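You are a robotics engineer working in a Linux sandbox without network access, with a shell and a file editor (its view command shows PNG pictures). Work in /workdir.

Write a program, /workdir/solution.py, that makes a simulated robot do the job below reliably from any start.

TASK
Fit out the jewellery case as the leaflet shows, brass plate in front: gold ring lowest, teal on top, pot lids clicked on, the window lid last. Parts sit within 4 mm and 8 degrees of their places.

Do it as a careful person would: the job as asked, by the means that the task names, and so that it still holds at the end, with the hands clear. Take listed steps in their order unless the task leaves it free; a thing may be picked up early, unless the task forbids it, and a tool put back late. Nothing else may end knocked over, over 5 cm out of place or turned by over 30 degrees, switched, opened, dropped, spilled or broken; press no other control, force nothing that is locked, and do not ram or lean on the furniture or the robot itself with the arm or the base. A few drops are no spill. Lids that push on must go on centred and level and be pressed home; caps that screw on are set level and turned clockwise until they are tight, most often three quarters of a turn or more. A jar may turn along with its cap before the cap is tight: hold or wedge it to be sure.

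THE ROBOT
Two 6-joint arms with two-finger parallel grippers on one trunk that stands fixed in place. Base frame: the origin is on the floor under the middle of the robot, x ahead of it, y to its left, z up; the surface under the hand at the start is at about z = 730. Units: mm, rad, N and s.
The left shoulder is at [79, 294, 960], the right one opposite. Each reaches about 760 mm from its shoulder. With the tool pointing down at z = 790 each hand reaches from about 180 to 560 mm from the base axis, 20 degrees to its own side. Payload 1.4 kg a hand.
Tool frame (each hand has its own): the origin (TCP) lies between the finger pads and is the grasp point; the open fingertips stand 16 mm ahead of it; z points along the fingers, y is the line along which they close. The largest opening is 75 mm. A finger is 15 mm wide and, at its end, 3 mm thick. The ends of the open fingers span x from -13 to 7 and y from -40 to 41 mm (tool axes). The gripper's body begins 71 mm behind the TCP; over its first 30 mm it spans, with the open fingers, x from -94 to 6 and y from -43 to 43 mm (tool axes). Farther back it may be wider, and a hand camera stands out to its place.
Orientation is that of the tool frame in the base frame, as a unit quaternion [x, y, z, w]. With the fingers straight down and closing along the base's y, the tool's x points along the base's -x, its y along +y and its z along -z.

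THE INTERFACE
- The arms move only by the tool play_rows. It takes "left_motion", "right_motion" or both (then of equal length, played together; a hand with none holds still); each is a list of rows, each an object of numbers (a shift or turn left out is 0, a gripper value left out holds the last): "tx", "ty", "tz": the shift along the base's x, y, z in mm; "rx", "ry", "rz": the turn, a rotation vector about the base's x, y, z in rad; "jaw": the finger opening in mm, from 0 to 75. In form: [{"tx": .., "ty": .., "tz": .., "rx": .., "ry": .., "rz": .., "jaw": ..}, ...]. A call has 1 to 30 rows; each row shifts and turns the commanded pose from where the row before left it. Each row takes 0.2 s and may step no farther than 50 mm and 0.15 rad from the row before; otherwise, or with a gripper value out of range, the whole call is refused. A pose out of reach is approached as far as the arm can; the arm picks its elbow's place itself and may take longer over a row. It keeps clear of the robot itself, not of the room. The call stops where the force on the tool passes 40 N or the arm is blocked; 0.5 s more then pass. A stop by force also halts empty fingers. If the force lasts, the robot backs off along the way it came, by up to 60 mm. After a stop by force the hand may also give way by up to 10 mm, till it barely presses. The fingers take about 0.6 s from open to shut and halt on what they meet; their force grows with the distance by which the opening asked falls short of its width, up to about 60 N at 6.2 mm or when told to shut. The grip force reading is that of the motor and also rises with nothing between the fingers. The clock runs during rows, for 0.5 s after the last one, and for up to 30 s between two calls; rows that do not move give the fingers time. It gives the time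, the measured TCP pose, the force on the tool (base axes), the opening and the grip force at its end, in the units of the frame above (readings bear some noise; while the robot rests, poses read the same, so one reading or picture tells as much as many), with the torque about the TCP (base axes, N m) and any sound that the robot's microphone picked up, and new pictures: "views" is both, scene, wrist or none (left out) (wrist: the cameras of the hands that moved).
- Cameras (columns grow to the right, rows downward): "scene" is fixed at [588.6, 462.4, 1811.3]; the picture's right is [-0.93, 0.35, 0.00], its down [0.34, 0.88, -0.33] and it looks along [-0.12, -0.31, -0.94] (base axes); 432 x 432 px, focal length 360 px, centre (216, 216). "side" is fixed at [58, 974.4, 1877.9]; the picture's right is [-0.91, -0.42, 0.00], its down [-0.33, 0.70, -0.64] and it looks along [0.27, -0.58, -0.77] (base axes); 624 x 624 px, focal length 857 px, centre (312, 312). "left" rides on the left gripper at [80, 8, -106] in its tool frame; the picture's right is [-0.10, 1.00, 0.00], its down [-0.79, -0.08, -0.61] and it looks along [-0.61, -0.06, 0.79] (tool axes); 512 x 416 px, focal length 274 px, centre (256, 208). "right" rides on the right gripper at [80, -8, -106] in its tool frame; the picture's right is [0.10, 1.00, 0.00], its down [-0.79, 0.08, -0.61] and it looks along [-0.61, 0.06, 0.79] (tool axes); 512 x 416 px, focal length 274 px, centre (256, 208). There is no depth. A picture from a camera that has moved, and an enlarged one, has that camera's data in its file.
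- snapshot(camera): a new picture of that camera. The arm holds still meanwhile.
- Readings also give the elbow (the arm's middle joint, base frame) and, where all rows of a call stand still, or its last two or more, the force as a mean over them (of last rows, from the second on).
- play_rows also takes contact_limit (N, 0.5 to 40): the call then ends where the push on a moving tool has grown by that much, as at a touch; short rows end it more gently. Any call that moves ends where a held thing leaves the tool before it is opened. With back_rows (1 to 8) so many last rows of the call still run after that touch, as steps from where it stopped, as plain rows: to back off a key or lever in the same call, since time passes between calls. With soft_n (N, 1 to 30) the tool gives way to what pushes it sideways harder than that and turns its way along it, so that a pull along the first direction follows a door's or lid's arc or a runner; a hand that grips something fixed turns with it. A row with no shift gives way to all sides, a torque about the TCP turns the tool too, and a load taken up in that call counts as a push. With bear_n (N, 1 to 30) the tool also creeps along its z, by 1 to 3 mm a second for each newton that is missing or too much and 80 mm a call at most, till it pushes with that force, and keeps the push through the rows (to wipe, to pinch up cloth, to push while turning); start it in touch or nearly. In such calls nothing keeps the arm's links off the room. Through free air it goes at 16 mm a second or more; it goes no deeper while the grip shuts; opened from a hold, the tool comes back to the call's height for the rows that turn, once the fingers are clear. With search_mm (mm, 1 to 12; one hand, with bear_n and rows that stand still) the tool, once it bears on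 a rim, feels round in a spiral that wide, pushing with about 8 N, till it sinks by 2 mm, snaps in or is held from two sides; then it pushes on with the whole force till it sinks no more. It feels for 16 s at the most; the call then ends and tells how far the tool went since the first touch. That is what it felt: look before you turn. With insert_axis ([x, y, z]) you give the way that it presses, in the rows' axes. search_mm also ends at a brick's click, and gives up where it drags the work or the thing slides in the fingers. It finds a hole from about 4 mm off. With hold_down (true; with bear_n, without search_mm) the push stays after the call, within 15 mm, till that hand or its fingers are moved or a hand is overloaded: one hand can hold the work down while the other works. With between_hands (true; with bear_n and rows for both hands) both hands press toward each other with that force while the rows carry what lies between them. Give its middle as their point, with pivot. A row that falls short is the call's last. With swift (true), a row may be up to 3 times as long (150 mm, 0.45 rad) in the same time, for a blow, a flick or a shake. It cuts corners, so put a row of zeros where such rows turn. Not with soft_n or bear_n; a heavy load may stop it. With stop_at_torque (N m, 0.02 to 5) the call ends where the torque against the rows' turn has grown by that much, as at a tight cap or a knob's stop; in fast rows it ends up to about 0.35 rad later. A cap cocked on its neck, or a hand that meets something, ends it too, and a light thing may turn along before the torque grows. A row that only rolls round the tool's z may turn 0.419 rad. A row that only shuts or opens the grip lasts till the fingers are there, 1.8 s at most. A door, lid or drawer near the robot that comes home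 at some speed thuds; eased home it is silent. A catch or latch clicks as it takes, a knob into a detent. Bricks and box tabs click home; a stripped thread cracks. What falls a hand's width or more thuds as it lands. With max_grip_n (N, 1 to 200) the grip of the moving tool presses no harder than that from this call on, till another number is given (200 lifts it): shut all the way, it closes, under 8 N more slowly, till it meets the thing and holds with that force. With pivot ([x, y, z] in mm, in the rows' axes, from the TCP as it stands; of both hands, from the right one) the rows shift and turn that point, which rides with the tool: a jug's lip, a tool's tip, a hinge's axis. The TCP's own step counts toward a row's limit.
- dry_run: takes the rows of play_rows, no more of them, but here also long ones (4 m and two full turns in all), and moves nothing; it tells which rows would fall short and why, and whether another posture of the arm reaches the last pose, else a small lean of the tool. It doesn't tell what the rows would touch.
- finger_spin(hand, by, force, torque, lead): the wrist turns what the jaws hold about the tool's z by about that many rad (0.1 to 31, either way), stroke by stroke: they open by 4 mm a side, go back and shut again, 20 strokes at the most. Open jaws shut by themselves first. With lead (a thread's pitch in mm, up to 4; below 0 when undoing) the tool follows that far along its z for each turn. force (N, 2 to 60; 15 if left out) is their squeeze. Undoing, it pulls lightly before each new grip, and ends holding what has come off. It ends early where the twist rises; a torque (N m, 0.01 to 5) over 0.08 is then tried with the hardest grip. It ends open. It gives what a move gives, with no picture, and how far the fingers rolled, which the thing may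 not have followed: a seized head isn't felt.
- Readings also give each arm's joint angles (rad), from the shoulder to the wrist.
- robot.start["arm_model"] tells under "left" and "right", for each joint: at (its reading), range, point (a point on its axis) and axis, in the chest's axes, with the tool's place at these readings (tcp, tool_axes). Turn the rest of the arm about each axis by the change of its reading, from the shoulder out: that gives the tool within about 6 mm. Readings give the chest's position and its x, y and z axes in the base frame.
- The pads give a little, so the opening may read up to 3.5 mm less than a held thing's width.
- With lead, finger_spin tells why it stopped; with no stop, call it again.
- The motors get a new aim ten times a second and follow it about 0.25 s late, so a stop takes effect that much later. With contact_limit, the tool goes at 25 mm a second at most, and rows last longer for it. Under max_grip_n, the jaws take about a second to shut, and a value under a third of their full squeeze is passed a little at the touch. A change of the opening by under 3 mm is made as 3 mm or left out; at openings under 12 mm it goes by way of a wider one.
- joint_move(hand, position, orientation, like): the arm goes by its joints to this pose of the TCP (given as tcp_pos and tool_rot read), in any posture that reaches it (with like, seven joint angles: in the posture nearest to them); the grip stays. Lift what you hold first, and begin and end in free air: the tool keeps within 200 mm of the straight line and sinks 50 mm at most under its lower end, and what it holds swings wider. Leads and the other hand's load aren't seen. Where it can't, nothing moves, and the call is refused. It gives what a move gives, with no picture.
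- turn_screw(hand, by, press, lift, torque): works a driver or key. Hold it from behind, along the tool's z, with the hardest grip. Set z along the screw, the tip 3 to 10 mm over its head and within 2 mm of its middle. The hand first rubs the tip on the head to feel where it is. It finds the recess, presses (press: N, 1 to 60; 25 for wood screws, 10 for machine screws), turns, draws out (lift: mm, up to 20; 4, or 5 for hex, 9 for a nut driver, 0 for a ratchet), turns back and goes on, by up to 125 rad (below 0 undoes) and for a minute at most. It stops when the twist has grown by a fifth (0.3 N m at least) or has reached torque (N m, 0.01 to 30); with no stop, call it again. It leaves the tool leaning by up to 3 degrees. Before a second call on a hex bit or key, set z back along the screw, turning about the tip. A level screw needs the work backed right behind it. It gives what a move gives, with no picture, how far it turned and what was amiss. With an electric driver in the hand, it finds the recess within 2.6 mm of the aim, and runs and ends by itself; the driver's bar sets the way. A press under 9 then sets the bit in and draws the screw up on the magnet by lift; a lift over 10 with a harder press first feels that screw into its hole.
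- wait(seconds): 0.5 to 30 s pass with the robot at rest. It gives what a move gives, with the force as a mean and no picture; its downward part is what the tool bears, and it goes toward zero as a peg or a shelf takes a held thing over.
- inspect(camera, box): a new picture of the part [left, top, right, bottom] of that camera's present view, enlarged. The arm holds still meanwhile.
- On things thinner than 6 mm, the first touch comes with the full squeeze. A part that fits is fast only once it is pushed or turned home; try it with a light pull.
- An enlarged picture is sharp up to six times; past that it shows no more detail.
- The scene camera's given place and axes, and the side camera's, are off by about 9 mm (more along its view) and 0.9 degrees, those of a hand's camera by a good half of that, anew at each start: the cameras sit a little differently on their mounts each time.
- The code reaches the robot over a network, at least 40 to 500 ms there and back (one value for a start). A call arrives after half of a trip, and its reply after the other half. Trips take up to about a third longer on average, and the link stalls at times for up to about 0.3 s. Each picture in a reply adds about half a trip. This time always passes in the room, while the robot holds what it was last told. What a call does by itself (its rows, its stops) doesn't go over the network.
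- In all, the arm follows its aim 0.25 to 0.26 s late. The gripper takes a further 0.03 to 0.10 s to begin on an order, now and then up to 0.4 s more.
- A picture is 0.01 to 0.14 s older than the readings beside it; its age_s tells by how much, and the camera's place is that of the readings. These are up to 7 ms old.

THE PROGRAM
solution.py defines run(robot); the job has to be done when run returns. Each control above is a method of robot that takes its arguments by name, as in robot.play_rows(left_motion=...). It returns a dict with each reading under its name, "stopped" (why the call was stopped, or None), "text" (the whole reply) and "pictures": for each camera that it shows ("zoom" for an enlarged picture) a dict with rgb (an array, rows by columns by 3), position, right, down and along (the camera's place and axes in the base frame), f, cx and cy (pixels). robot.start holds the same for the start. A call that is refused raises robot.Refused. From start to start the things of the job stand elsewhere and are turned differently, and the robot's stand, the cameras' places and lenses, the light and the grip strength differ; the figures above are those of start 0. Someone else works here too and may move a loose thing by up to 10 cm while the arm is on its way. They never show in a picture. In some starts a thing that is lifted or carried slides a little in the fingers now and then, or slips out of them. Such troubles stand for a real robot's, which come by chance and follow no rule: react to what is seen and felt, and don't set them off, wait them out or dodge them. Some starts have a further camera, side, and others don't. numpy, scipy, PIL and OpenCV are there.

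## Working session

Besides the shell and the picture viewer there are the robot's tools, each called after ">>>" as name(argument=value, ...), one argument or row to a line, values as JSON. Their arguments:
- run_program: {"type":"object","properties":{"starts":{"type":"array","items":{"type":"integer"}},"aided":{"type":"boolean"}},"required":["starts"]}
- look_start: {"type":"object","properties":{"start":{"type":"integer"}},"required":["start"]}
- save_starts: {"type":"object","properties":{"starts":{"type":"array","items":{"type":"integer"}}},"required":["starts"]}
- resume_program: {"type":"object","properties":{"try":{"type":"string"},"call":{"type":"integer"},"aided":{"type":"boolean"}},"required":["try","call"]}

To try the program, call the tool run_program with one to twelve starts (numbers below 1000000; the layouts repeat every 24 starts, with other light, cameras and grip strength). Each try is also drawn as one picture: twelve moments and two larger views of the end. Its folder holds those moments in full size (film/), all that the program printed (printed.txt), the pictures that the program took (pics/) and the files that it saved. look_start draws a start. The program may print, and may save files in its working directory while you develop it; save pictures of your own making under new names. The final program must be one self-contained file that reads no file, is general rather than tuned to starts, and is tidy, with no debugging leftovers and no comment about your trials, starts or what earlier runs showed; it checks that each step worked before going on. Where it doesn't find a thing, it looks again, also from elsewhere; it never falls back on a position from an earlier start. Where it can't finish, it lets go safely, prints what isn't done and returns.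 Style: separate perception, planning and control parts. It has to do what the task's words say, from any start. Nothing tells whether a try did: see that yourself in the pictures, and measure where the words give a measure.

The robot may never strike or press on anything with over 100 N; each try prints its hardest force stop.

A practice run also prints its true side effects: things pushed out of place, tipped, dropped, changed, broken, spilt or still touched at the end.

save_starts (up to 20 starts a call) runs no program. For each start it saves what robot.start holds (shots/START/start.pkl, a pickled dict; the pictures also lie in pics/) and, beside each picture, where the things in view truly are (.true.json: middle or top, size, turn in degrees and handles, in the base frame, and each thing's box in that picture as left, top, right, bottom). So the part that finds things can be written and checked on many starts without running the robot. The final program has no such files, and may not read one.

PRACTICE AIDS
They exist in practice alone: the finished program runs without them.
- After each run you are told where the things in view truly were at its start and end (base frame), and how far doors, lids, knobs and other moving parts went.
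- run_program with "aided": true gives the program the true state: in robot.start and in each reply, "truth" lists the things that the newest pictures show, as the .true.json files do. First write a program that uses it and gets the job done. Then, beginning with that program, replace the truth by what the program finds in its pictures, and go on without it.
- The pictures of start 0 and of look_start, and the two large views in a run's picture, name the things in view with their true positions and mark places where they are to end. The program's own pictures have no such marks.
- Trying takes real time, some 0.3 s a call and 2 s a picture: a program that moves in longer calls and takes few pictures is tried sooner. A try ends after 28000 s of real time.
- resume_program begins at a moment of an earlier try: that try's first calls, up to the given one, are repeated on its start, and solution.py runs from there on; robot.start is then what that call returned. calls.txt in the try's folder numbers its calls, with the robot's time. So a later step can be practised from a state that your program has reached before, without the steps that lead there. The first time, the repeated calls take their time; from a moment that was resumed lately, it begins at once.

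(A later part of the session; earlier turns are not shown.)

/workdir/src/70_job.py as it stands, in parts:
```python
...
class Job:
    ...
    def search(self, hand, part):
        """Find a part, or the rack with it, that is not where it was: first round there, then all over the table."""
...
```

>>> run_program(
  starts=[107,109,113,118,116,98],
  aided=true,
)

```text
start 107: the program ran to its end; ended at 949 s after 539 calls; force stops 0; side effects: case pot pearl is still touched; picture: runs/036_start107/film.png
truly, at the start (base frame, mm): walnut jewellery case middle [436.0, 227.0, 764.0], turned -90.0 degrees; long divider middle [326.0, 507.0, 758.0], turned -90.0 degrees; short divider middle [286.0, 507.0, 758.0], turned -90.0 degrees; short divider middle [246.0, 507.0, 758.0], turned -90.0 degrees; pink ring roll middle [475.0, 6.0, 754.0], turned 13.0 degrees; pink ring roll middle [300.0, -202.0, 754.0], turned -121.0 degrees; pink ring roll middle [535.0, -86.0, 754.0], turned -82.0 degrees; blue watch pillow middle [574.0, -154.0, 752.0], turned -99.0 degrees; black ring post middle [282.0, 335.0, 758.0], turned 108.0 degrees; gold band ring middle [277.0, 187.0, 740.0], turned -90.0 degrees; silver band ring middle [277.0, 127.0, 740.0], turned -90.0 degrees; teal band ring middle [277.0, 247.0, 740.0], turned -90.0 degrees; white earring pot middle [399.0, -31.0, 752.0], turned -122.0 degrees; red earring pot middle [380.0, -144.0, 752.0], turned -67.0 degrees; green earring pot middle [382.0, 49.0, 752.0], turned 116.0 degrees; window lid middle [461.0, 507.0, 755.0], turned -90.0 degrees
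truly, at the end (base frame, mm): walnut jewellery case middle [436.0, 227.0, 764.0], turned -90.0 degrees; long divider middle [326.0, 507.0, 758.0], turned -90.0 degrees; short divider middle [286.0, 507.0, 758.0], turned -90.0 degrees; short divider middle [246.0, 506.0, 758.0], turned -90.0 degrees; pink ring roll middle [475.0, 6.0, 754.0], turned 13.0 degrees; pink ring roll middle [300.0, -202.0, 754.0], turned -121.0 degrees; pink ring roll middle [535.0, -86.0, 754.0], turned -82.0 degrees; blue watch pillow middle [575.0, -154.0, 752.0], turned -99.0 degrees; black ring post middle [476.0, 226.0, 764.0], turned 117.0 degrees; gold band ring middle [277.0, 187.0, 740.0], turned -90.0 degrees; silver band ring middle [277.0, 127.0, 740.0], turned -90.0 degrees; teal band ring middle [277.0, 247.0, 740.0], turned -90.0 degrees; white earring pot middle [394.0, 301.0, 766.0], turned -58.0 degrees; red earring pot middle [397.0, 227.0, 758.0], turned -6.0 degrees; green earring pot middle [398.0, 150.0, 758.0], turned 156.0 degrees; window lid middle [461.0, 507.0, 755.0], turned -90.0 degrees
dev stop

start 109: the program ran to its end; ended at 993 s after 480 calls; force stops 0; side effects: case post is still touched; picture: runs/036_start109/film.png
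truly, at the start (base frame, mm): walnut jewellery case middle [593.0, 123.0, 764.0], turned -88.0 degrees; long divider middle [476.0, 400.0, 758.0], turned -88.0 degrees; short divider middle [436.0, 399.0, 758.0], turned -88.0 degrees; short divider middle [396.0, 398.0, 758.0], turned -88.0 degrees; pink ring roll middle [380.0, -253.0, 754.0], turned -87.0 degrees; pink ring roll middle [619.0, -357.0, 740.0], turned -90.0 degrees; pink ring roll middle [667.0, -61.0, 754.0], turned -53.0 degrees; blue watch pillow middle [631.0, -243.0, 754.0], turned -135.0 degrees; black ring post middle [365.0, 214.0, 757.0], turned 144.0 degrees; gold band ring middle [435.0, 79.0, 740.0], turned -88.0 degrees; silver band ring middle [446.0, 18.0, 740.0], turned -122.0 degrees; teal band ring middle [433.0, 139.0, 740.0], turned -88.0 degrees; white earring pot middle [556.0, -153.0, 752.0], turned -88.0 degrees; red earring pot middle [558.0, -238.0, 752.0], turned -88.0 degrees; green earring pot middle [572.0, -59.0, 752.0], turned 106.0 degrees; window lid middle [611.0, 404.0, 755.0], turned -88.0 degrees
truly, at the end (base frame, mm): walnut jewellery case middle [593.0, 123.0, 764.0], turned -88.0 degrees; long divider middle [476.0, 400.0, 758.0], turned -88.0 degrees; short divider middle [436.0, 399.0, 758.0], turned -88.0 degrees; short divider middle [396.0, 398.0, 758.0], turned -88.0 degrees; pink ring roll middle [379.0, -252.0, 753.0], turned -87.0 degrees; pink ring roll middle [619.0, -357.0, 740.0], turned -90.0 degrees; pink ring roll middle [667.0, -61.0, 754.0], turned -53.0 degrees; blue watch pillow middle [631.0, -243.0, 754.0], turned -135.0 degrees; black ring post middle [634.0, 125.0, 764.0], turned -149.0 degrees; gold band ring middle [435.0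, 79.0, 740.0], turned -88.0 degrees; silver band ring middle [447.0, 18.0, 740.0], turned -122.0 degrees; teal band ring middle [433.0, 139.0, 740.0], turned -88.0 degrees; white earring pot middle [391.0, 569.0, 752.0], turned 13.0 degrees; red earring pot middle [415.0, 531.0, 754.0], turned -15.0 degrees; green earring pot middle [556.0, 46.0, 758.0], turned 92.0 degrees; window lid middle [611.0, 404.0, 755.0], turned -88.0 degrees
dev stop

start 113: the program ran to its end; ended at 961 s after 612 calls; force stops 0; side effects: case post is still touched; case post does not stay where it was left; picture: runs/036_start113/film.png
truly, at the start (base frame, mm): walnut jewellery case middle [594.0, 88.0, 764.0], turned -92.0 degrees; long divider middle [493.0, 371.0, 758.0], turned -92.0 degrees; short divider middle [453.0, 372.0, 758.0], turned -92.0 degrees; short divider middle [413.0, 374.0, 758.0], turned -92.0 degrees; pink ring roll middle [376.0, -235.0, 754.0], turned 0.0 degrees; pink ring roll middle [623.0, -172.0, 754.0], turned -1.0 degrees; pink ring roll middle [658.0, -331.0, 754.0], turned -102.0 degrees; blue watch pillow middle [723.0, -175.0, 752.0], turned -96.0 degrees; black ring post middle [381.0, 194.0, 758.0], turned 155.0 degrees; gold band ring middle [434.0, 53.0, 740.0], turned -92.0 degrees; silver band ring middle [432.0, -7.0, 740.0], turned -92.0 degrees; teal band ring middle [435.0, 113.0, 740.0], turned -92.0 degrees; white earring pot middle [559.0, -178.0, 752.0], turned -54.0 degrees; red earring pot middle [539.0, -270.0, 752.0], turned -92.0 degrees; green earring pot middle [544.0, -100.0, 752.0], turned -92.0 degrees; window lid middle [628.0, 367.0, 755.0], turned -92.0 degrees
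truly, at the end (base frame, mm): walnut jewellery case middle [594.0, 88.0, 764.0], turned -91.0 degrees; long divider middle [493.0, 371.0, 758.0], turned -92.0 degrees; short divider middle [453.0, 372.0, 758.0], turned -92.0 degrees; short divider middle [413.0, 374.0, 758.0], turned -92.0 degrees; pink ring roll middle [376.0, -235.0, 754.0], turned 0.0 degrees; pink ring roll middle [623.0, -172.0, 754.0], turned -1.0 degrees; pink ring roll middle [658.0, -331.0, 754.0], turned -102.0 degrees; blue watch pillow middle [723.0, -175.0, 752.0], turned -95.0 degrees; black ring post middle [634.0, 87.0, 778.0], turned 128.0 degrees; gold band ring middle [434.0, 53.0, 740.0], turned -92.0 degrees; silver band ring middle [432.0, -7.0, 740.0], turned -92.0 degrees; teal band ring middle [435.0, 113.0, 740.0], turned -92.0 degrees; white earring pot middle [558.0, 165.0, 761.0], turned 58.0 degrees; red earring pot middle [555.0, 89.0, 758.0], turned -91.0 degrees; green earring pot middle [553.0, 12.0, 758.0], turned -122.0 degrees; window lid middle [628.0, 367.0, 755.0], turned -92.0 degrees
dev stop

start 118: the program ran to its end; ended at 999 s after 516 calls; force stops 0; side effects: case pot jade is still touched; picture: runs/036_start118/film.png
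truly, at the start (base frame, mm): walnut jewellery case middle [593.0, 125.0, 764.0], turned -89.0 degrees; long divider middle [480.0, 404.0, 758.0], turned -89.0 degrees; short divider middle [440.0, 403.0, 758.0], turned -89.0 degrees; short divider middle [400.0, 403.0, 758.0], turned -89.0 degrees; pink ring roll middle [651.0, -54.0, 754.0], turned -86.0 degrees; pink ring roll middle [410.0, -239.0, 754.0], turned 6.0 degrees; pink ring roll middle [709.0, -156.0, 754.0], turned 73.0 degrees; blue watch pillow middle [383.0, -62.0, 754.0], turned -119.0 degrees; black ring post middle [409.0, 266.0, 758.0], turned 106.0 degrees; gold band ring middle [434.0, 83.0, 740.0], turned -89.0 degrees; silver band ring middle [435.0, 23.0, 740.0], turned -89.0 degrees; teal band ring middle [434.0, 143.0, 740.0], turned -89.0 degrees; white earring pot middle [567.0, -156.0, 752.0], turned 62.0 degrees; red earring pot middle [547.0, -252.0, 752.0], turned -86.0 degrees; green earring pot middle [551.0, -66.0, 752.0], turned -89.0 degrees; window lid middle [615.0, 405.0, 755.0], turned -89.0 degrees
truly, at the end (base frame, mm): walnut jewellery case middle [593.0, 125.0, 764.0], turned -89.0 degrees; long divider middle [480.0, 403.0, 758.0], turned -89.0 degrees; short divider middle [440.0, 403.0, 758.0], turned -89.0 degrees; short divider middle [401.0, 403.0, 758.0], turned -89.0 degrees; pink ring roll middle [651.0, -55.0, 754.0], turned -86.0 degrees; pink ring roll middle [410.0, -239.0, 754.0], turned 6.0 degrees; pink ring roll middle [709.0, -156.0, 754.0], turned 73.0 degrees; blue watch pillow middle [383.0, -62.0, 754.0], turned -119.0 degrees; black ring post middle [634.0, 125.0, 766.0], turned 0.0 degrees; gold band ring middle [434.0, 83.0, 740.0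], turned -89.0 degrees; silver band ring middle [435.0, 23.0, 740.0], turned -89.0 degrees; teal band ring middle [434.0, 143.0, 740.0], turned -89.0 degrees; white earring pot middle [554.0, 200.0, 758.0], turned 69.0 degrees; red earring pot middle [555.0, 124.0, 760.0], turned -57.0 degrees; green earring pot middle [556.0, 50.0, 762.0], turned -62.0 degrees; window lid middle [615.0, 405.0, 755.0], turned -89.0 degrees
dev stop

start 116: the program ran to its end; ended at 933 s after 434 calls; force stops 0; side effects: none; picture: runs/036_start116/film.png
truly, at the start (base frame, mm): walnut jewellery case middle [544.0, 180.0, 764.0], turned -90.0 degrees; long divider middle [435.0, 460.0, 758.0], turned -90.0 degrees; short divider middle [395.0, 460.0, 758.0], turned -90.0 degrees; short divider middle [355.0, 460.0, 758.0], turned -90.0 degrees; pink ring roll middle [636.0, 11.0, 754.0], turned -65.0 degrees; pink ring roll middle [694.0, -156.0, 748.0], turned -16.0 degrees; pink ring roll middle [338.0, -43.0, 754.0], turned -135.0 degrees; blue watch pillow middle [497.0, -286.0, 752.0], turned 9.0 degrees; black ring post middle [328.0, 127.0, 758.0], turned 106.0 degrees; gold band ring middle [385.0, 140.0, 740.0], turned -90.0 degrees; silver band ring middle [385.0, 80.0, 740.0], turned -90.0 degrees; teal band ring middle [385.0, 200.0, 740.0], turned -90.0 degrees; white earring pot middle [517.0, -104.0, 752.0], turned 42.0 degrees; red earring pot middle [501.0, -195.0, 752.0], turned 90.0 degrees; green earring pot middle [500.0, -10.0, 752.0], turned -90.0 degrees; window lid middle [570.0, 460.0, 755.0], turned -90.0 degrees
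truly, at the end (base frame, mm): walnut jewellery case middle [500.0, 210.0, 764.0], turned -91.0 degrees; long divider middle [435.0, 460.0, 758.0], turned -90.0 degrees; short divider middle [395.0, 460.0, 758.0], turned -90.0 degrees; short divider middle [355.0, 460.0, 758.0], turned -90.0 degrees; pink ring roll middle [636.0, 11.0, 754.0], turned -65.0 degrees; pink ring roll middle [694.0, -156.0, 748.0], turned -16.0 degrees; pink ring roll middle [338.0, -43.0, 754.0], turned -135.0 degrees; blue watch pillow middle [497.0, -286.0, 752.0], turned 8.0 degrees; black ring post middle [541.0, 209.0, 766.0], turned 14.0 degrees; gold band ring middle [385.0, 140.0, 740.0], turned -90.0 degrees; silver band ring middle [385.0, 80.0, 740.0], turned -90.0 degrees; teal band ring middle [385.0, 200.0, 740.0], turned -90.0 degrees; white earring pot middle [462.0, 287.0, 758.0], turned 146.0 degrees; red earring pot middle [461.0, 210.0, 758.0], turned 135.0 degrees; green earring pot middle [461.0, 134.0, 761.0], turned -1.0 degrees; window lid middle [570.0, 460.0, 755.0], turned -90.0 degrees
                              ~~~~~~~~~~~^^^
  File "solution.py", line 2438, in recover
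    self.search(hand, lost)
    ~~~~~~~~~~~^^^^^^^^^^^^
  File "solution.py", line 2060, in search
    raise Trouble(f'the {part.name} was not found again')
<run_path>.Trouble: the green pot was not found again

start 98: the program ran to its end; ended at 925 s after 615 calls; force stops 0; side effects: none; picture: runs/036_start98/film.png
truly, at the start (base frame, mm): walnut jewellery case middle [545.0, 220.0, 764.0], turned -90.0 degrees; long divider middle [436.0, 500.0, 758.0], turned -90.0 degrees; short divider middle [396.0, 500.0, 758.0], turned -90.0 degrees; short divider middle [356.0, 500.0, 758.0], turned -90.0 degrees; pink ring roll middle [333.0, -4.0, 754.0], turned -100.0 degrees; pink ring roll middle [568.0, -24.0, 754.0], turned 33.0 degrees; pink ring roll middle [316.0, -108.0, 753.0], turned 49.0 degrees; blue watch pillow middle [656.0, -55.0, 754.0], turned 56.0 degrees; black ring post middle [337.0, 347.0, 758.0], turned 86.0 degrees; gold band ring middle [386.0, 180.0, 740.0], turned -90.0 degrees; silver band ring middle [386.0, 120.0, 740.0], turned -90.0 degrees; teal band ring middle [386.0, 240.0, 740.0], turned -90.0 degrees; white earring pot middle [501.0, -55.0, 752.0], turned -90.0 degrees; red earring pot middle [501.0, -140.0, 752.0], turned -90.0 degrees; green earring pot middle [482.0, 27.0, 752.0], turned 84.0 degrees; window lid middle [571.0, 500.0, 755.0], turned -90.0 degrees
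truly, at the end (base frame, mm): walnut jewellery case middle [545.0, 220.0, 764.0], turned -90.0 degrees; long divider middle [436.0, 500.0, 758.0], turned -90.0 degrees; short divider middle [396.0, 500.0, 758.0], turned -90.0 degrees; short divider middle [356.0, 500.0, 758.0], turned -90.0 degrees; pink ring roll middle [333.0, -4.0, 754.0], turned -100.0 degrees; pink ring roll middle [568.0, -24.0, 754.0], turned 33.0 degrees; pink ring roll middle [316.0, -109.0, 753.0], turned 48.0 degrees; blue watch pillow middle [656.0, -55.0, 754.0], turned 56.0 degrees; black ring post middle [586.0, 221.0, 764.0], turned 75.0 degrees; gold band ring middle [386.0, 180.0, 740.0], turned -90.0 degrees; silver band ring middle [386.0, 120.0, 740.0], turned -90.0 degrees; teal band ring middle [386.0, 240.0, 740.0], turned -90.0 degrees; white earring pot middle [506.0, 296.0, 758.0], turned 30.0 degrees; red earring pot middle [507.0, 220.0, 761.0], turned -60.0 degrees; green earring pot middle [506.0, 143.0, 758.0], turned 13.0 degrees; window lid middle [571.0, 500.0, 755.0], turned -90.0 degrees
dev stop
```

```bash
cd /workdir; cat > tmp/s19.py <<'EOF'
import glob,re,sys
for d in sorted(glob.glob('/workdir/runs/%s_*'%sys.argv[1])):
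    print('==',d[14:])
    for l in open(d+'/out.txt'):
        l=l.rstrip()
        if 'RESULT' in l:
            m=re.search(r"RESULT (.*?) (\[.*?\]) tilt (\S+) (.*)",l);T=eval(m[4]);c=[v for k,v in T.items() if 'case' in k];p=[v for k,v in T.items() if 'case' not in k]
            print('     RES',m[1],m[2],'TRUE',[(v['centre'][2],v['tilt'],v['foot_top_z'][0]) for v in p])
        elif re.search('NEST|before|pushed|relaxed|seen |TROUBLE|strain|LOST|TEXT',l): print(l[:140])
EOF
python3 tmp/s19.py 036 | grep -v "relaxed" | cut -c1-120
```

```text
== 036_start107
11|   strain left 9.379923400447558 4.363249281543273 2.1013241114614263 [ 1.8  2.6  3.4  1.9  1.6  4.0  3.1  1.0  1.2  
25|   strain right 4.024036326205145 2.6011733984632364 1.3780632199350462 [ 0.8  2.0  1.5  1.3  1.0  2.1  1.5  1.1  0.6
69| NEST green pot left dir 67 offset along 1.5 across 1.3
69|    before along -1.0 across 1.1 low z 0.5 tilt 11.9 [ 5.0 -0.6 -1.6]
71|    pushed along 2.3 across -0.5 low z -0.2 tilt 11.4 [-8.0 -2.6  3.6]
74|    seen along 0.9 across -0.3 low z -0.4 tilt 11.4 [ 1.3 -0.6 -0.6]
     RES green pot [ 0.2  0.1 -0.6] TRUE [(758.0, 0, 742.0)]
116| NEST red pot left dir 8 offset along -1.6 across 1.2
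116|    before along -4.1 across 1.1 low z -0.7 tilt 12.0 [-0.5 -0.4  5.5]
118|    pushed along 2.7 across 0.8 low z 0.6 tilt 10.6 [-4.9 -0.1  0.5]
121|    seen along 1.6 across 0.9 low z 0.7 tilt 10.7 [ 3.8  0.2 -0.2]
     RES red pot [-0.8  0.3  0.1] TRUE [(758.0, 0, 742.0)]
157| NEST white pot left dir -42 offset along 2.0 across -0.4
157|    before along -1.3 across -0.1 low z -0.4 tilt 12.3 [-0.5 -1.1  4.0]
159|    pushed along 2.4 across 0.8 low z -0.2 tilt 11.7 [-7.6  4.8  3.7]
162|    seen along 1.0 across 0.2 low z -0.2 tilt 11.8 [-0.2 -0.3 -0.2]
     RES white pot [ 0.1  0.7 -0.2] TRUE [(758.0, 0, 742.0)]
208| NEST ring post left dir -172 offset along 1.0 across 1.7
208|    before along -11.6 across 1.3 low z -0.2 tilt 14.4 [ 9.8 -2.4 -0.2]
210|    pushed along -5.9 across 0.5 low z -0.0 tilt 13.3 [ 6.7 -0.1  6.1]
213|    seen along -9.0 across 1.2 low z -0.4 tilt 13.8 [ 2.7 -0.7  1.2]
     RES ring post [ 7.7 -1.9  4.1] TRUE [(767.0, 11, 740.0)]
255| NEST green pot left dir -157 offset along 2.0 across -0.4
255|    before along 0.6 across -0.4 low z -0.2 tilt 12.7 [ 5.4 -0.9 -1.0]
257|    pushed along 4.3 across -1.1 low z 0.6 tilt 11.9 [ 1.5  1.6  5.2]
260|    seen along 0.6 across -0.1 low z -0.1 tilt 12.4 [-2.6  0.9  0.7]
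     RES green pot [-0.5  0.3 -1.0] TRUE [(758.0, 0, 742.0)]
305| NEST red pot left dir 7 offset along 1.6 across -1.2
305|    before along -1.2 across -1.7 low z -1.5 tilt 15.4 [-4.8  1.6  3.4]
307|    pushed along 3.7 across -1.7 low z -2.1 tilt 14.6 [-9.7  2.2  1.8]
310|    seen along 0.7 across -0.9 low z -1.0 tilt 15.1 [-4.9  0.4 -0.5]
     RES red pot [-0.8 -0.1 -0.4] TRUE [(758.0, 0, 742.0)]
354| NEST white pot left dir 177 offset along -1.7 across -1.1
354|    before along -6.3 across -1.1 low z 0.1 tilt 12.8 [ 6.4 -2.2 -2.1]
356|    pushed along 2.9 across -1.1 low z -0.5 tilt 10.8 [ 6.1 -1.1  4.7]
359|    seen along 0.2 across -1.2 low z -1.8 tilt 10.7 [ 0.6 -0.7  0.2]
     RES white pot [-0.7  0.6 -0.4] TRUE [(758.0, 0, 742.0)]
409| NEST ring post left dir -166 offset along 0.1 across 2.0
409|    before along -4.8 across 1.8 low z -0.9 tilt 8.1 [-9.3  2.5  3.8]
411|    pushed along 3.5 across -0.2 low z -1.7 tilt 6.6 [ 1.3  2.6  5.5]
414|    seen along -0.3 across 0.5 low z -1.9 tilt 7.1 [-1.7  0.6  0.0]
     RES ring post [-0.9 -0.2  1.3] TRUE [(764.0, 0, 742.0)]
453| NEST green pot left dir -157 offset along 1.1 across 1.7
453|    before along 0.0 across 0.8 low z -0.3 tilt 12.5 [ 7.2  0.1 -1.8]
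455|    pushed along 4.1 across -0.1 low z 0.5 tilt 11.6 [ 5.1  0.7  7.5]
458|    seen along 0.6 across 0.4 low z -0.2 tilt 11.9 [-0.7  0.8  1.2]
     RES green pot [-0.2 -0.4 -0.9] TRUE [(758.0, 0, 742.0)]
503| NEST red pot left dir 9 offset along -0.4 across 2.0
503|    before along -1.3 across 1.5 low z -0.2 tilt 11.8 [ 6.0 -1.0 -1.6]
505|    pushed along 2.0 across 1.1 low z -1.0 tilt 11.1 [-8.6 -2.1  1.4]
508|    seen along 0.7 across 0.8 low z -1.3 tilt 11.5 [-4.4  0.7 -2.0]
     RES red pot [-0.7 -0.6 -0.2] TRUE [(758.0, 0, 742.0)]
== 036_start109
8|   strain left 4.904496191537952 2.751019395137009 2.245396099923927 [ 1.2  1.6  2.0  2.3  2.4  1.2  2.2  0.7  0.7  1.
21|   strain right 4.450249463983032 2.530974642454988 1.9179749448875039 [ 0.8  1.8  2.4  2.0  1.0  2.1  2.0  0.7  0.3 
70| NEST green pot left dir 32 offset along 0.1 across -2.0
70|    before along -1.3 across -1.3 low z 0.5 tilt 12.5 [-3.3  3.6  4.9]
72|    pushed along 2.1 across 1.9 low z 0.2 tilt 11.9 [-11.9   2.7   4.3]
75|    seen along 0.6 across 0.2 low z -0.1 tilt 12.0 [ 1.8 -1.1  1.1]
     RES green pot [-1.8 -0.3 -1.7] TRUE [(758.0, 0, 742.0)]
118| NEST red pot right dir -127 offset along -1.9 across 0.6
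118|    before along -5.7 across 1.2 low z 0.6 tilt 11.8 [-6.5 -5.1  1.8]
120|    pushed along -2.4 across 0.8 low z -1.9 tilt 11.2 [ 0.0  4.3  6.7]
123|    seen along -3.6 across 1.6 low z -0.1 tilt 11.3 [ 0.4  0.3  0.1]
     RES red pot [ 1.0  2.7  1.6] TRUE [(761.0, 7, 741.0)]
205| NEST white pot left dir -53 offset along 2.0 across 0.1
205|    before along 1.8 across 1.5 low z 2.2 tilt 10.1 [ 8.3 -2.7  0.9]
207|    pushed along 28.0 across -2.1 low z -0.1 tilt 5.6 [-4.4  1.3  2.4]
210|    seen along 27.0 across -3.2 low z 2.2 tilt 5.7 [ 0.9  1.0 -0.8]
     RES white pot [-2.7 -2.9  0.2] TRUE [(762.0, 10, 740.0)]
253| NEST ring post left dir -160 offset along 1.6 across -1.2
253|    before along -0.6 across -0.4 low z -0.8 tilt 11.8 [-7.8  3.7  2.3]
255|    pushed along 2.5 across 0.9 low z -2.8 tilt 11.2 [ 1.6  1.0  7.4]
258|    seen along -0.1 across 0.4 low z -0.8 tilt 11.6 [-2.0  1.3  0.8]
     RES ring post [ 0.1  0.4  0.5] TRUE [(764.0, 0, 742.0)]
305| NEST green pot left dir 87 offset along -1.8 across -1.0
305|    before along -3.8 across -1.1 low z -1.5 tilt 12.0 [-2.7  2.4  3.0]
307|    pushed along 3.0 across -1.2 low z -2.1 tilt 10.9 [-2.6 -1.9  5.0]
310|    seen along 1.8 across -2.2 low z -1.4 tilt 10.8 [ 1.5  0.3  0.9]
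     RES green pot [-0.8  0.3  0.1] TRUE [(758.0, 0, 742.0)]
454| TROUBLE the red pot does not go in
     RES white pot [ 2.1  8.2 -2.3] TRUE [(752.0, 0, 736.0)]
== 036_start113
8|   strain left 6.124482682034493 3.300057190916382 1.7888199746114153 [ 1.9  2.1  3.0  1.0  1.6  3.2  1.3  0.8  0.9  0
21|   strain right 5.409813362143369 3.529444783486461 1.9287213684035869 [ 1.9  1.1  2.8  0.9  1.2  1.2  2.0  0.7  0.9 
66| NEST green pot right dir 163 offset along -1.2 across -1.6
66|    before along -3.9 across -3.5 low z 0.7 tilt 13.4 [ 5.7  6.3 -2.9]
68|    pushed along -1.6 across -5.7 low z -0.3 tilt 13.0 [ 1.5 -0.7  5.8]
71|    seen along -3.8 across -3.4 low z 0.7 tilt 13.3 [-0.3 -0.2 -0.2]
     RES green pot [ 0.9  2.8  2.8] TRUE [(761.0, 8, 742.0)]
117| NEST red pot right dir -144 offset along 1.7 across -1.1
117|    before along -1.4 across -0.9 low z -0.1 tilt 14.7 [-3.1 -3.3  4.1]
119|    pushed along 0.6 across 0.1 low z -1.6 tilt 14.4 [-4.9 -1.0  6.6]
122|    seen along -1.0 across -0.2 low z -0.1 tilt 14.5 [-3.6 -2.4 -0.2]
     RES red pot [-0.1 -1.1  1.9] TRUE [(760.0, 6, 741.0)]
135| TROUBLE the white pot is not under the hand
185| NEST ring post left dir -160 offset along -1.5 across -1.3
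185|    before along -4.9 across 0.2 low z -0.3 tilt 11.6 [-10.6   4.8   1.1]
187|    pushed along -2.8 across 2.3 low z -2.2 tilt 11.2 [-0.8  1.7  5.6]
190|    seen along -4.3 across 0.3 low z -0.6 tilt 11.2 [ 6.4 -2.1  1.3]
     RES ring post [ 4.0 -0.6  2.4] TRUE [(766.0, 7, 741.0)]
238| NEST green pot left dir 82 offset along -1.0 across -1.7
238|    before along -3.6 across -1.0 low z -0.3 tilt 11.7 [-3.4  3.1  1.8]
240|    pushed along 2.2 across 0.6 low z -1.9 tilt 10.9 [-5.6 -0.3  4.1]
243|    seen along 1.1 across -1.1 low z -0.7 tilt 10.9 [-5.7  3.6 -0.6]
     RES green pot [-0.7  0.3 -0.6] TRUE [(758.0, 0, 742.0)]
288| NEST red pot left dir 29 offset along 1.3 across -1.5
288|    before along -0.7 across -0.7 low z -0.4 tilt 9.8 [-4.1  2.7  1.3]
290|    pushed along 3.2 across 0.5 low z -1.0 tilt 9.2 [-12.8   2.8   2.9]
293|    seen along 2.2 across -0.3 low z -1.1 tilt 9.3 [-0.2  0.1  0.1]
     RES red pot [-0.1  0.6 -0.5] TRUE [(758.0, 0, 742.0)]
362| NEST white pot left dir -129 offset along 0.2 across 2.0
362|    before along -0.8 across 0.0 low z 0.2 tilt 11.4 [-3.8  0.5  2.5]
364|    pushed along 2.7 across 0.5 low z -1.6 tilt 10.7 [-0.6  3.7  5.2]
367|    seen along 0.3 across -0.2 low z 0.4 tilt 10.1 [-1.1  0.8  0.6]
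     RES white pot [-0.4  0.4 -0.8] TRUE [(758.0, 0, 742.0)]
412| NEST ring post left dir -118 offset along -1.6 across -1.2
412|    before along -5.4 across 0.3 low z -1.1 tilt 11.7 [-10.1   4.0   1.7]
414|    pushed along -1.5 across 2.1 low z -2.4 tilt 11.2 [-5.3  5.3  4.8]
417|    seen along -4.2 across 0.1 low z -0.9 tilt 11.4 [-6.8  2.7  0.3]
     RES ring post [ 1.8  3.1  2.4] TRUE [(766.0, 7, 742.0)]
469| NEST green pot left dir 18 offset along 1.2 across 1.6
469|    before along 0.3 across 0.8 low z -0.5 tilt 13.7 [-8.8  4.2  3.2]
471|    pushed along 3.2 across 0.9 low z 0.0 tilt 13.3 [-14.4   5.7   2.0]
474|    seen along 1.7 across -0.2 low z 1.2 tilt 13.5 [-6.1  3.1 -0.3]
     RES green pot [-0.8  0.2  0.2] TRUE [(758.0, 0, 742.0)]
521| NEST red pot left dir 24 offset along -1.0 across -1.7
521|    before along -5.2 across -0.5 low z 0.0 tilt 10.9 [-4.8  1.8  4.2]
523|    pushed along 0.7 across 1.1 low z 0.4 tilt 10.0 [-11.9   3.0   3.1]
526|    seen along -0.7 across 0.6 low z 0.5 tilt 10.0 [ 0.3 -0.5  0.1]
     RES red pot [ 0.2  0.2 -0.2] TRUE [(758.0, 0, 742.0)]
572| NEST white pot left dir -128 offset along -1.8 across 0.8
572|    before along -3.8 across 0.4 low z 0.3 tilt 11.5 [-2.8  0.9  3.5]
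574|    pushed along -0.2 across 1.4 low z -0.5 tilt 10.9 [ 1.1  2.6  7.2]
577|    seen along -2.2 across 0.3 low z 0.5 tilt 10.9 [-1.4  0.6  0.9]
     RES white pot [ 2.6  1.2  2.4] TRUE [(761.0, 7, 741.0)]
== 036_start116
8|   strain left 7.925532220753141 4.621592216008621 2.151533759589071 [ 1.3  1.8  2.6  3.4  1.7  2.2  2.3  1.2  1.3  2.
21|   strain right 5.580101304106936 2.927107328752085 2.1059474101128934 [ 2.2  2.9  1.5  2.3  2.3  2.0  0.9  1.5  0.9 
39| TROUBLE the case is not where it was
102| NEST red pot right dir -143 offset along 0.8 across -1.8
102|    before along -2.3 across -1.6 low z -0.1 tilt 12.2 [-4.6 -6.6  1.6]
104|    pushed along -0.3 across -1.4 low z -2.4 tilt 11.7 [-0.3  4.3  5.0]
107|    seen along -1.5 across -0.8 low z 0.0 tilt 11.8 [-2.9 -4.6 -0.2]
     RES red pot [-0.5  2.4  1.8] TRUE [(760.0, 7, 741.0)]
154| NEST white pot left dir -39 offset along -1.1 across 1.7
154|    before along -2.3 across 2.6 low z 0.6 tilt 13.1 [-2.9  0.1  7.9]
156|    pushed along 2.4 across -0.2 low z 0.1 tilt 12.3 [-10.0   5.0   4.6]
159|    seen along 0.6 across 0.7 low z -0.4 tilt 12.4 [ 0.3 -0.8 -0.3]
     RES white pot [ 0.2 -0.9  0.0] TRUE [(758.0, 0, 742.0)]
205| NEST ring post left dir -169 offset along -1.2 across -1.6
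205|    before along -3.1 across -1.6 low z -0.1 tilt 11.1 [-6.7  1.8  3.2]
207|    pushed along 1.1 across -0.7 low z -1.4 tilt 10.2 [ 0.0  1.5  5.3]
210|    seen along -1.8 across -0.7 low z -0.9 tilt 10.7 [-0.3  0.5  0.2]
     RES ring post [ 0.2 -0.1  0.3] TRUE [(764.0, 0, 742.0)]
251| NEST green pot left dir 78 offset along -0.1 across -2.0
251|    before along -2.6 across -1.2 low z -0.2 tilt 11.6 [ 6.7 -2.3 -2.1]
253|    pushed along 2.0 across -1.0 low z -0.9 tilt 10.9 [-2.7 -2.2  5.0]
256|    seen along 0.4 across -1.2 low z -0.6 tilt 11.2 [ 1.6 -0.7 -0.1]
     RES green pot [-0.9 -0.1  0.1] TRUE [(760.0, 5, 741.0)]
301| NEST red pot left dir 9 offset along 0.7 across -1.9
301|    before along -1.2 across -0.9 low z -0.9 tilt 13.4 [-0.3  0.0  4.4]
303|    pushed along 2.3 across 1.0 low z -0.7 tilt 12.8 [-10.9   1.1   3.0]
306|    seen along 0.7 across -0.5 low z -0.7 tilt 12.9 [ 3.2 -1.7  1.7]
     RES red pot [-0.6 -0.4 -0.6] TRUE [(758.0, 0, 742.0)]
344| NEST white pot left dir -133 offset along -0.4 across -2.0
344|    before along -3.0 across -2.1 low z 0.4 tilt 11.9 [ 7.0 -1.7 -1.7]
346|    pushed along 2.9 across -0.6 low z -0.4 tilt 10.9 [ 1.4  1.7  5.0]
349|    seen along 0.1 across -0.7 low z -0.5 tilt 11.2 [-0.5  0.3  1.3]
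     RES white pot [-0.0  0.8 -0.4] TRUE [(758.0, 0, 742.0)]
390| NEST ring post left dir -176 offset along -1.9 across -0.7
390|    before along -5.7 across -1.1 low z -0.7 tilt 12.7 [-4.4  1.2  3.7]
392|    pushed along -1.5 across 0.2 low z -1.2 tilt 11.9 [-0.4  1.4  5.4]
395|    seen along -3.6 across -0.8 low z -0.6 tilt 11.9 [-3.7  0.6 -1.1]
     RES ring post [ 3.1  0.2  2.8] TRUE [(766.0, 7, 742.0)]
415|    TEXT stopped in row 7 (left hand): the held thing left the tool; the commanded pose is now the measured one ['st
416| TROUBLE the left arm stopped: stopped in row 7 (left hand): the held thing left the tool; the commanded pose is now
418| LOST green pot [ 460.0  123.5  793.5]
    except Trouble as t: log('TROUBLE',t);job.recover(t)
== 036_start118
8|   strain left 5.175403826811632 2.630764986943799 1.4328404115954356 [ 1.0  2.2  2.3  1.7  1.5  3.1  2.6  0.8  0.9  0
21|   strain right 5.2921779026886195 2.934789561822442 1.9454171083669753 [ 1.7  2.5  1.4  1.9  2.8  1.2  1.1  1.5  1.0
94| NEST green pot left dir 28 offset along -0.1 across -2.0
94|    before along -2.1 across -1.1 low z 2.5 tilt 12.2 [-11.3   5.9   6.3]
96|    pushed along 0.6 across 2.1 low z 1.8 tilt 11.8 [-9.0  2.7  3.2]
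99|    seen along -1.0 across 0.5 low z 0.5 tilt 11.8 [-0.8  0.0  1.5]
     RES green pot [-0.1 -0.1 -0.6] TRUE [(758.0, 0, 742.0)]
145| NEST red pot right dir -139 offset along 2.0 across -0.3
145|    before along -0.2 across -0.9 low z 0.0 tilt 13.2 [-1.4  0.1  2.3]
147|    pushed along 1.7 across -1.0 low z -2.1 tilt 12.8 [-1.1  1.4  7.1]
150|    seen along 0.5 across 0.1 low z -0.0 tilt 13.1 [-0.9 -0.8 -0.1]
     RES red pot [-0.7 -0.3  0.3] TRUE [(758.0, 0, 742.0)]
218| NEST white pot left dir -80 offset along -1.7 across 1.1
218|    before along -4.3 across 2.5 low z 0.1 tilt 12.1 [-9.2  1.3  2.2]
220|    pushed along 2.5 across 1.2 low z -0.9 tilt 11.0 [ 0.4  2.4  5.9]
223|    seen along -0.6 across 1.4 low z -0.2 tilt 11.0 [-4.0  0.9  1.5]
     RES white pot [ 0.2  0.9  1.5] TRUE [(760.0, 6, 742.0)]
264| NEST ring post left dir -163 offset along -0.0 across 2.0
264|    before along -4.3 across 2.7 low z 0.5 tilt 11.8 [-5.3  3.8  2.5]
266|    pushed along -1.5 across 3.0 low z -2.0 tilt 11.2 [ 3.8  1.6  6.1]
269|    seen along -3.5 across 2.0 low z -0.2 tilt 11.4 [-0.5 -0.2  1.2]
     RES ring post [ 4.2 -3.0  0.9] TRUE [(766.0, 7, 742.0)]
317| NEST green pot left dir 88 offset along 0.1 across 2.0
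317|    before along -2.2 across 0.6 low z -0.7 tilt 11.6 [-3.7  1.5  3.3]
319|    pushed along 3.2 across 0.3 low z -1.7 tilt 10.8 [ 1.3 -5.4  4.6]
322|    seen along 0.3 across 1.2 low z 0.4 tilt 10.5 [-1.7  0.6 -0.2]
     RES green pot [ 0.1 -0.4 -2.1] TRUE [(758.0, 0, 742.0)]
370| NEST red pot left dir -162 offset along 1.1 across 1.7
370|    before along -2.7 across 1.2 low z -1.2 tilt 11.9 [-9.2  3.1  2.6]
372|    pushed along 0.5 across 2.5 low z -2.9 tilt 11.2 [ 3.0  0.6  6.5]
375|    seen along -2.4 across 1.3 low z -1.2 tilt 11.4 [-1.1  0.4  1.3]
     RES red pot [ 1.7 -0.1  2.0] TRUE [(760.0, 6, 741.0)]
418| NEST white pot left dir -70 offset along 1.6 across -1.2
418|    before along -0.9 across -1.3 low z -0.4 tilt 13.0 [-7.0  2.4  3.7]
420|    pushed along 3.5 across -0.8 low z -1.0 tilt 12.4 [-4.1  6.1  6.6]
423|    seen along 0.6 across 0.1 low z -0.3 tilt 12.5 [ 0.0  1.5  1.4]
     RES white pot [ 0.8  0.2 -0.3] TRUE [(758.0, 0, 742.0)]
466| NEST ring post left dir -124 offset along -1.2 across 1.6
466|    before along -4.2 across 1.1 low z -0.9 tilt 12.0 [-4.0  0.8  2.3]
468|    pushed along -0.1 across 3.0 low z -2.2 tilt 11.3 [-1.6  3.3  5.9]
471|    seen along -2.8 across 2.1 low z -0.8 tilt 11.3 [-1.1  0.1  0.9]
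     RES ring post [ 1.6  0.5  3.3] TRUE [(766.0, 6, 741.0)]
== 036_start98
8|   strain left 4.682065933047156 2.894225236000178 1.448296378550898 [ 1.4  1.7  1.7  1.8  1.1  1.8  2.1  1.0  1.1  0.
22|   strain right 7.9422115010145 4.437398150230122 2.9231898109234127 [ 1.7  2.8  1.6  1.9  3.1  2.2  2.8  1.3  0.6  1
70| NEST green pot left dir 71 offset along 1.3 across 1.5
70|    before along -1.8 across 0.8 low z 0.2 tilt 11.1 [ 8.8 -2.5 -0.7]
72|    pushed along 3.3 across -1.1 low z -0.6 tilt 10.1 [-0.7 -3.8  5.9]
75|    seen along 1.8 across -0.9 low z -0.5 tilt 10.2 [ 0.6 -0.3  0.8]
     RES green pot [ 0.3  0.4 -0.9] TRUE [(758.0, 0, 742.0)]
120| NEST red pot left dir 10 offset along 0.8 across 1.8
120|    before along -1.7 across 2.8 low z 0.1 tilt 11.9 [ 1.1 -0.4  3.1]
122|    pushed along 3.5 across 1.9 low z 0.6 tilt 10.8 [-5.4 -0.8  2.6]
125|    seen along 1.9 across 0.4 low z 0.0 tilt 11.0 [ 2.7 -0.8 -0.1]
     RES red pot [-0.3 -0.9 -0.3] TRUE [(758.0, 0, 742.0)]
159| NEST white pot left dir -1 offset along -1.2 across 1.6
159|    before along -4.7 across 1.3 low z -0.5 tilt 12.7 [-2.2  0.4  3.5]
161|    pushed along 3.0 across 0.3 low z -0.5 tilt 11.5 [-10.8   1.7   3.3]
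164|    seen along 0.7 across 0.0 low z -0.4 tilt 12.0 [-0.9 -0.2 -0.6]
     RES white pot [-0.2 -0.5 -0.3] TRUE [(758.0, 0, 742.0)]
216| NEST ring post left dir -168 offset along -0.3 across -2.0
216|    before along -2.2 across -1.9 low z -0.4 tilt 13.9 [ 9.7  0.1 -0.6]
218|    pushed along 1.8 across -1.8 low z -1.4 tilt 13.1 [-3.5  1.5  7.3]
221|    seen along -0.9 across -1.1 low z -0.6 tilt 13.6 [-0.4  0.3  2.1]
     RES ring post [ 0.5 -0.0 -0.2] TRUE [(764.0, 0, 742.0)]
269| NEST green pot left dir 155 offset along -1.9 across -0.7
269|    before along -3.5 across -0.7 low z -0.6 tilt 13.4 [10.6 -2.8 -1.9]
271|    pushed along 1.7 across -0.7 low z -1.7 tilt 12.5 [ 3.9 -3.6  6.6]
274|    seen along -1.3 across -0.6 low z -0.6 tilt 12.9 [-1.4 -0.3  1.6]
     RES green pot [-0.6 -0.5  1.6] TRUE [(760.0, 6, 741.0)]
314| NEST red pot left dir -167 offset along -2.0 across 0.4
314|    before along -3.7 across 0.6 low z -0.5 tilt 10.7 [-1.7  0.3  4.2]
316|    pushed along 0.7 across -0.4 low z -1.5 tilt 9.9 [ 2.7  1.7  7.2]
319|    seen along -2.6 across 0.8 low z -0.6 tilt 10.6 [-2.8  1.2  1.1]
     RES red pot [ 0.4  1.0  1.1] TRUE [(761.0, 7, 741.0)]
364| NEST white pot left dir -135 offset along -0.6 across 1.9
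364|    before along -3.6 across 1.5 low z 0.1 tilt 12.3 [-3.0  0.9  3.3]
366|    pushed along -0.4 across -1.2 low z -0.7 tilt 11.7 [ 2.0  2.9  5.0]
369|    seen along -1.8 across 0.8 low z -0.0 tilt 12.0 [ 0.4  0.3  0.6]
     RES white pot [ 1.0 -0.2  0.5] TRUE [(761.0, 7, 741.0)]
413| NEST ring post left dir -137 offset along -1.6 across -1.2
413|    before along -5.1 across -1.8 low z -0.4 tilt 12.9 [-3.6  0.0  3.2]
415|    pushed along -1.7 across -2.5 low z -2.3 tilt 12.4 [ 4.7  2.6  7.0]
418|    seen along -3.5 across -0.9 low z -0.6 tilt 12.7 [ 0.4  0.2  2.3]
     RES ring post [ 3.3  3.3  1.3] TRUE [(767.0, 8, 741.0)]
461| NEST green pot left dir 154 offset along -1.7 across 1.0
461|    before along -2.9 across 1.7 low z -0.1 tilt 11.3 [-3.6  1.3  2.7]
463|    pushed along 2.4 across 1.4 low z -1.7 tilt 10.2 [ 1.6 -1.9  7.3]
466|    seen along -0.5 across 0.3 low z -1.2 tilt 10.8 [ 1.9  0.2  0.4]
     RES green pot [-0.2 -0.1 -1.3] TRUE [(758.0, 0, 742.0)]
509| NEST red pot left dir -172 offset along -0.6 across 1.9
509|    before along -4.6 across 1.5 low z -0.1 tilt 12.3 [ 7.9 -1.7 -1.2]
511|    pushed along -0.4 across 0.9 low z -0.4 tilt 11.3 [ 1.8  1.2  5.7]
514|    seen along -3.3 across 1.4 low z -0.3 tilt 12.1 [-1.7 -0.3  0.8]
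     RES red pot [ 2.2  0.7  2.2] TRUE [(761.0, 8, 741.0)]
553| NEST white pot left dir 179 offset along 1.5 across 1.3
553|    before along -1.1 across 1.5 low z 0.3 tilt 11.9 [ 8.8 -0.8 -1.2]
555|    pushed along 3.9 across 1.5 low z -0.5 tilt 11.0 [ 3.9 -0.5  6.2]
558|    seen along 0.5 across 0.7 low z -0.5 tilt 11.7 [ 3.8 -0.2  0.6]
     RES white pot [ 0.2  0.8  0.2] TRUE [(758.0, 0, 742.0)]
604| NEST ring post left dir -135 offset along 1.7 across -1.1
604|    before along -1.5 across -0.5 low z -0.8 tilt 13.9 [ 9.6 -2.0 -2.2]
606|    pushed along 2.1 across -1.0 low z -2.3 tilt 13.3 [ 4.3  1.5  7.2]
609|    seen along -0.1 across 0.3 low z -1.2 tilt 13.7 [ 4.7 -0.1  1.6]
     RES ring post [ 0.5  0.7 -0.5] TRUE [(764.0, 0, 742.0)]
```

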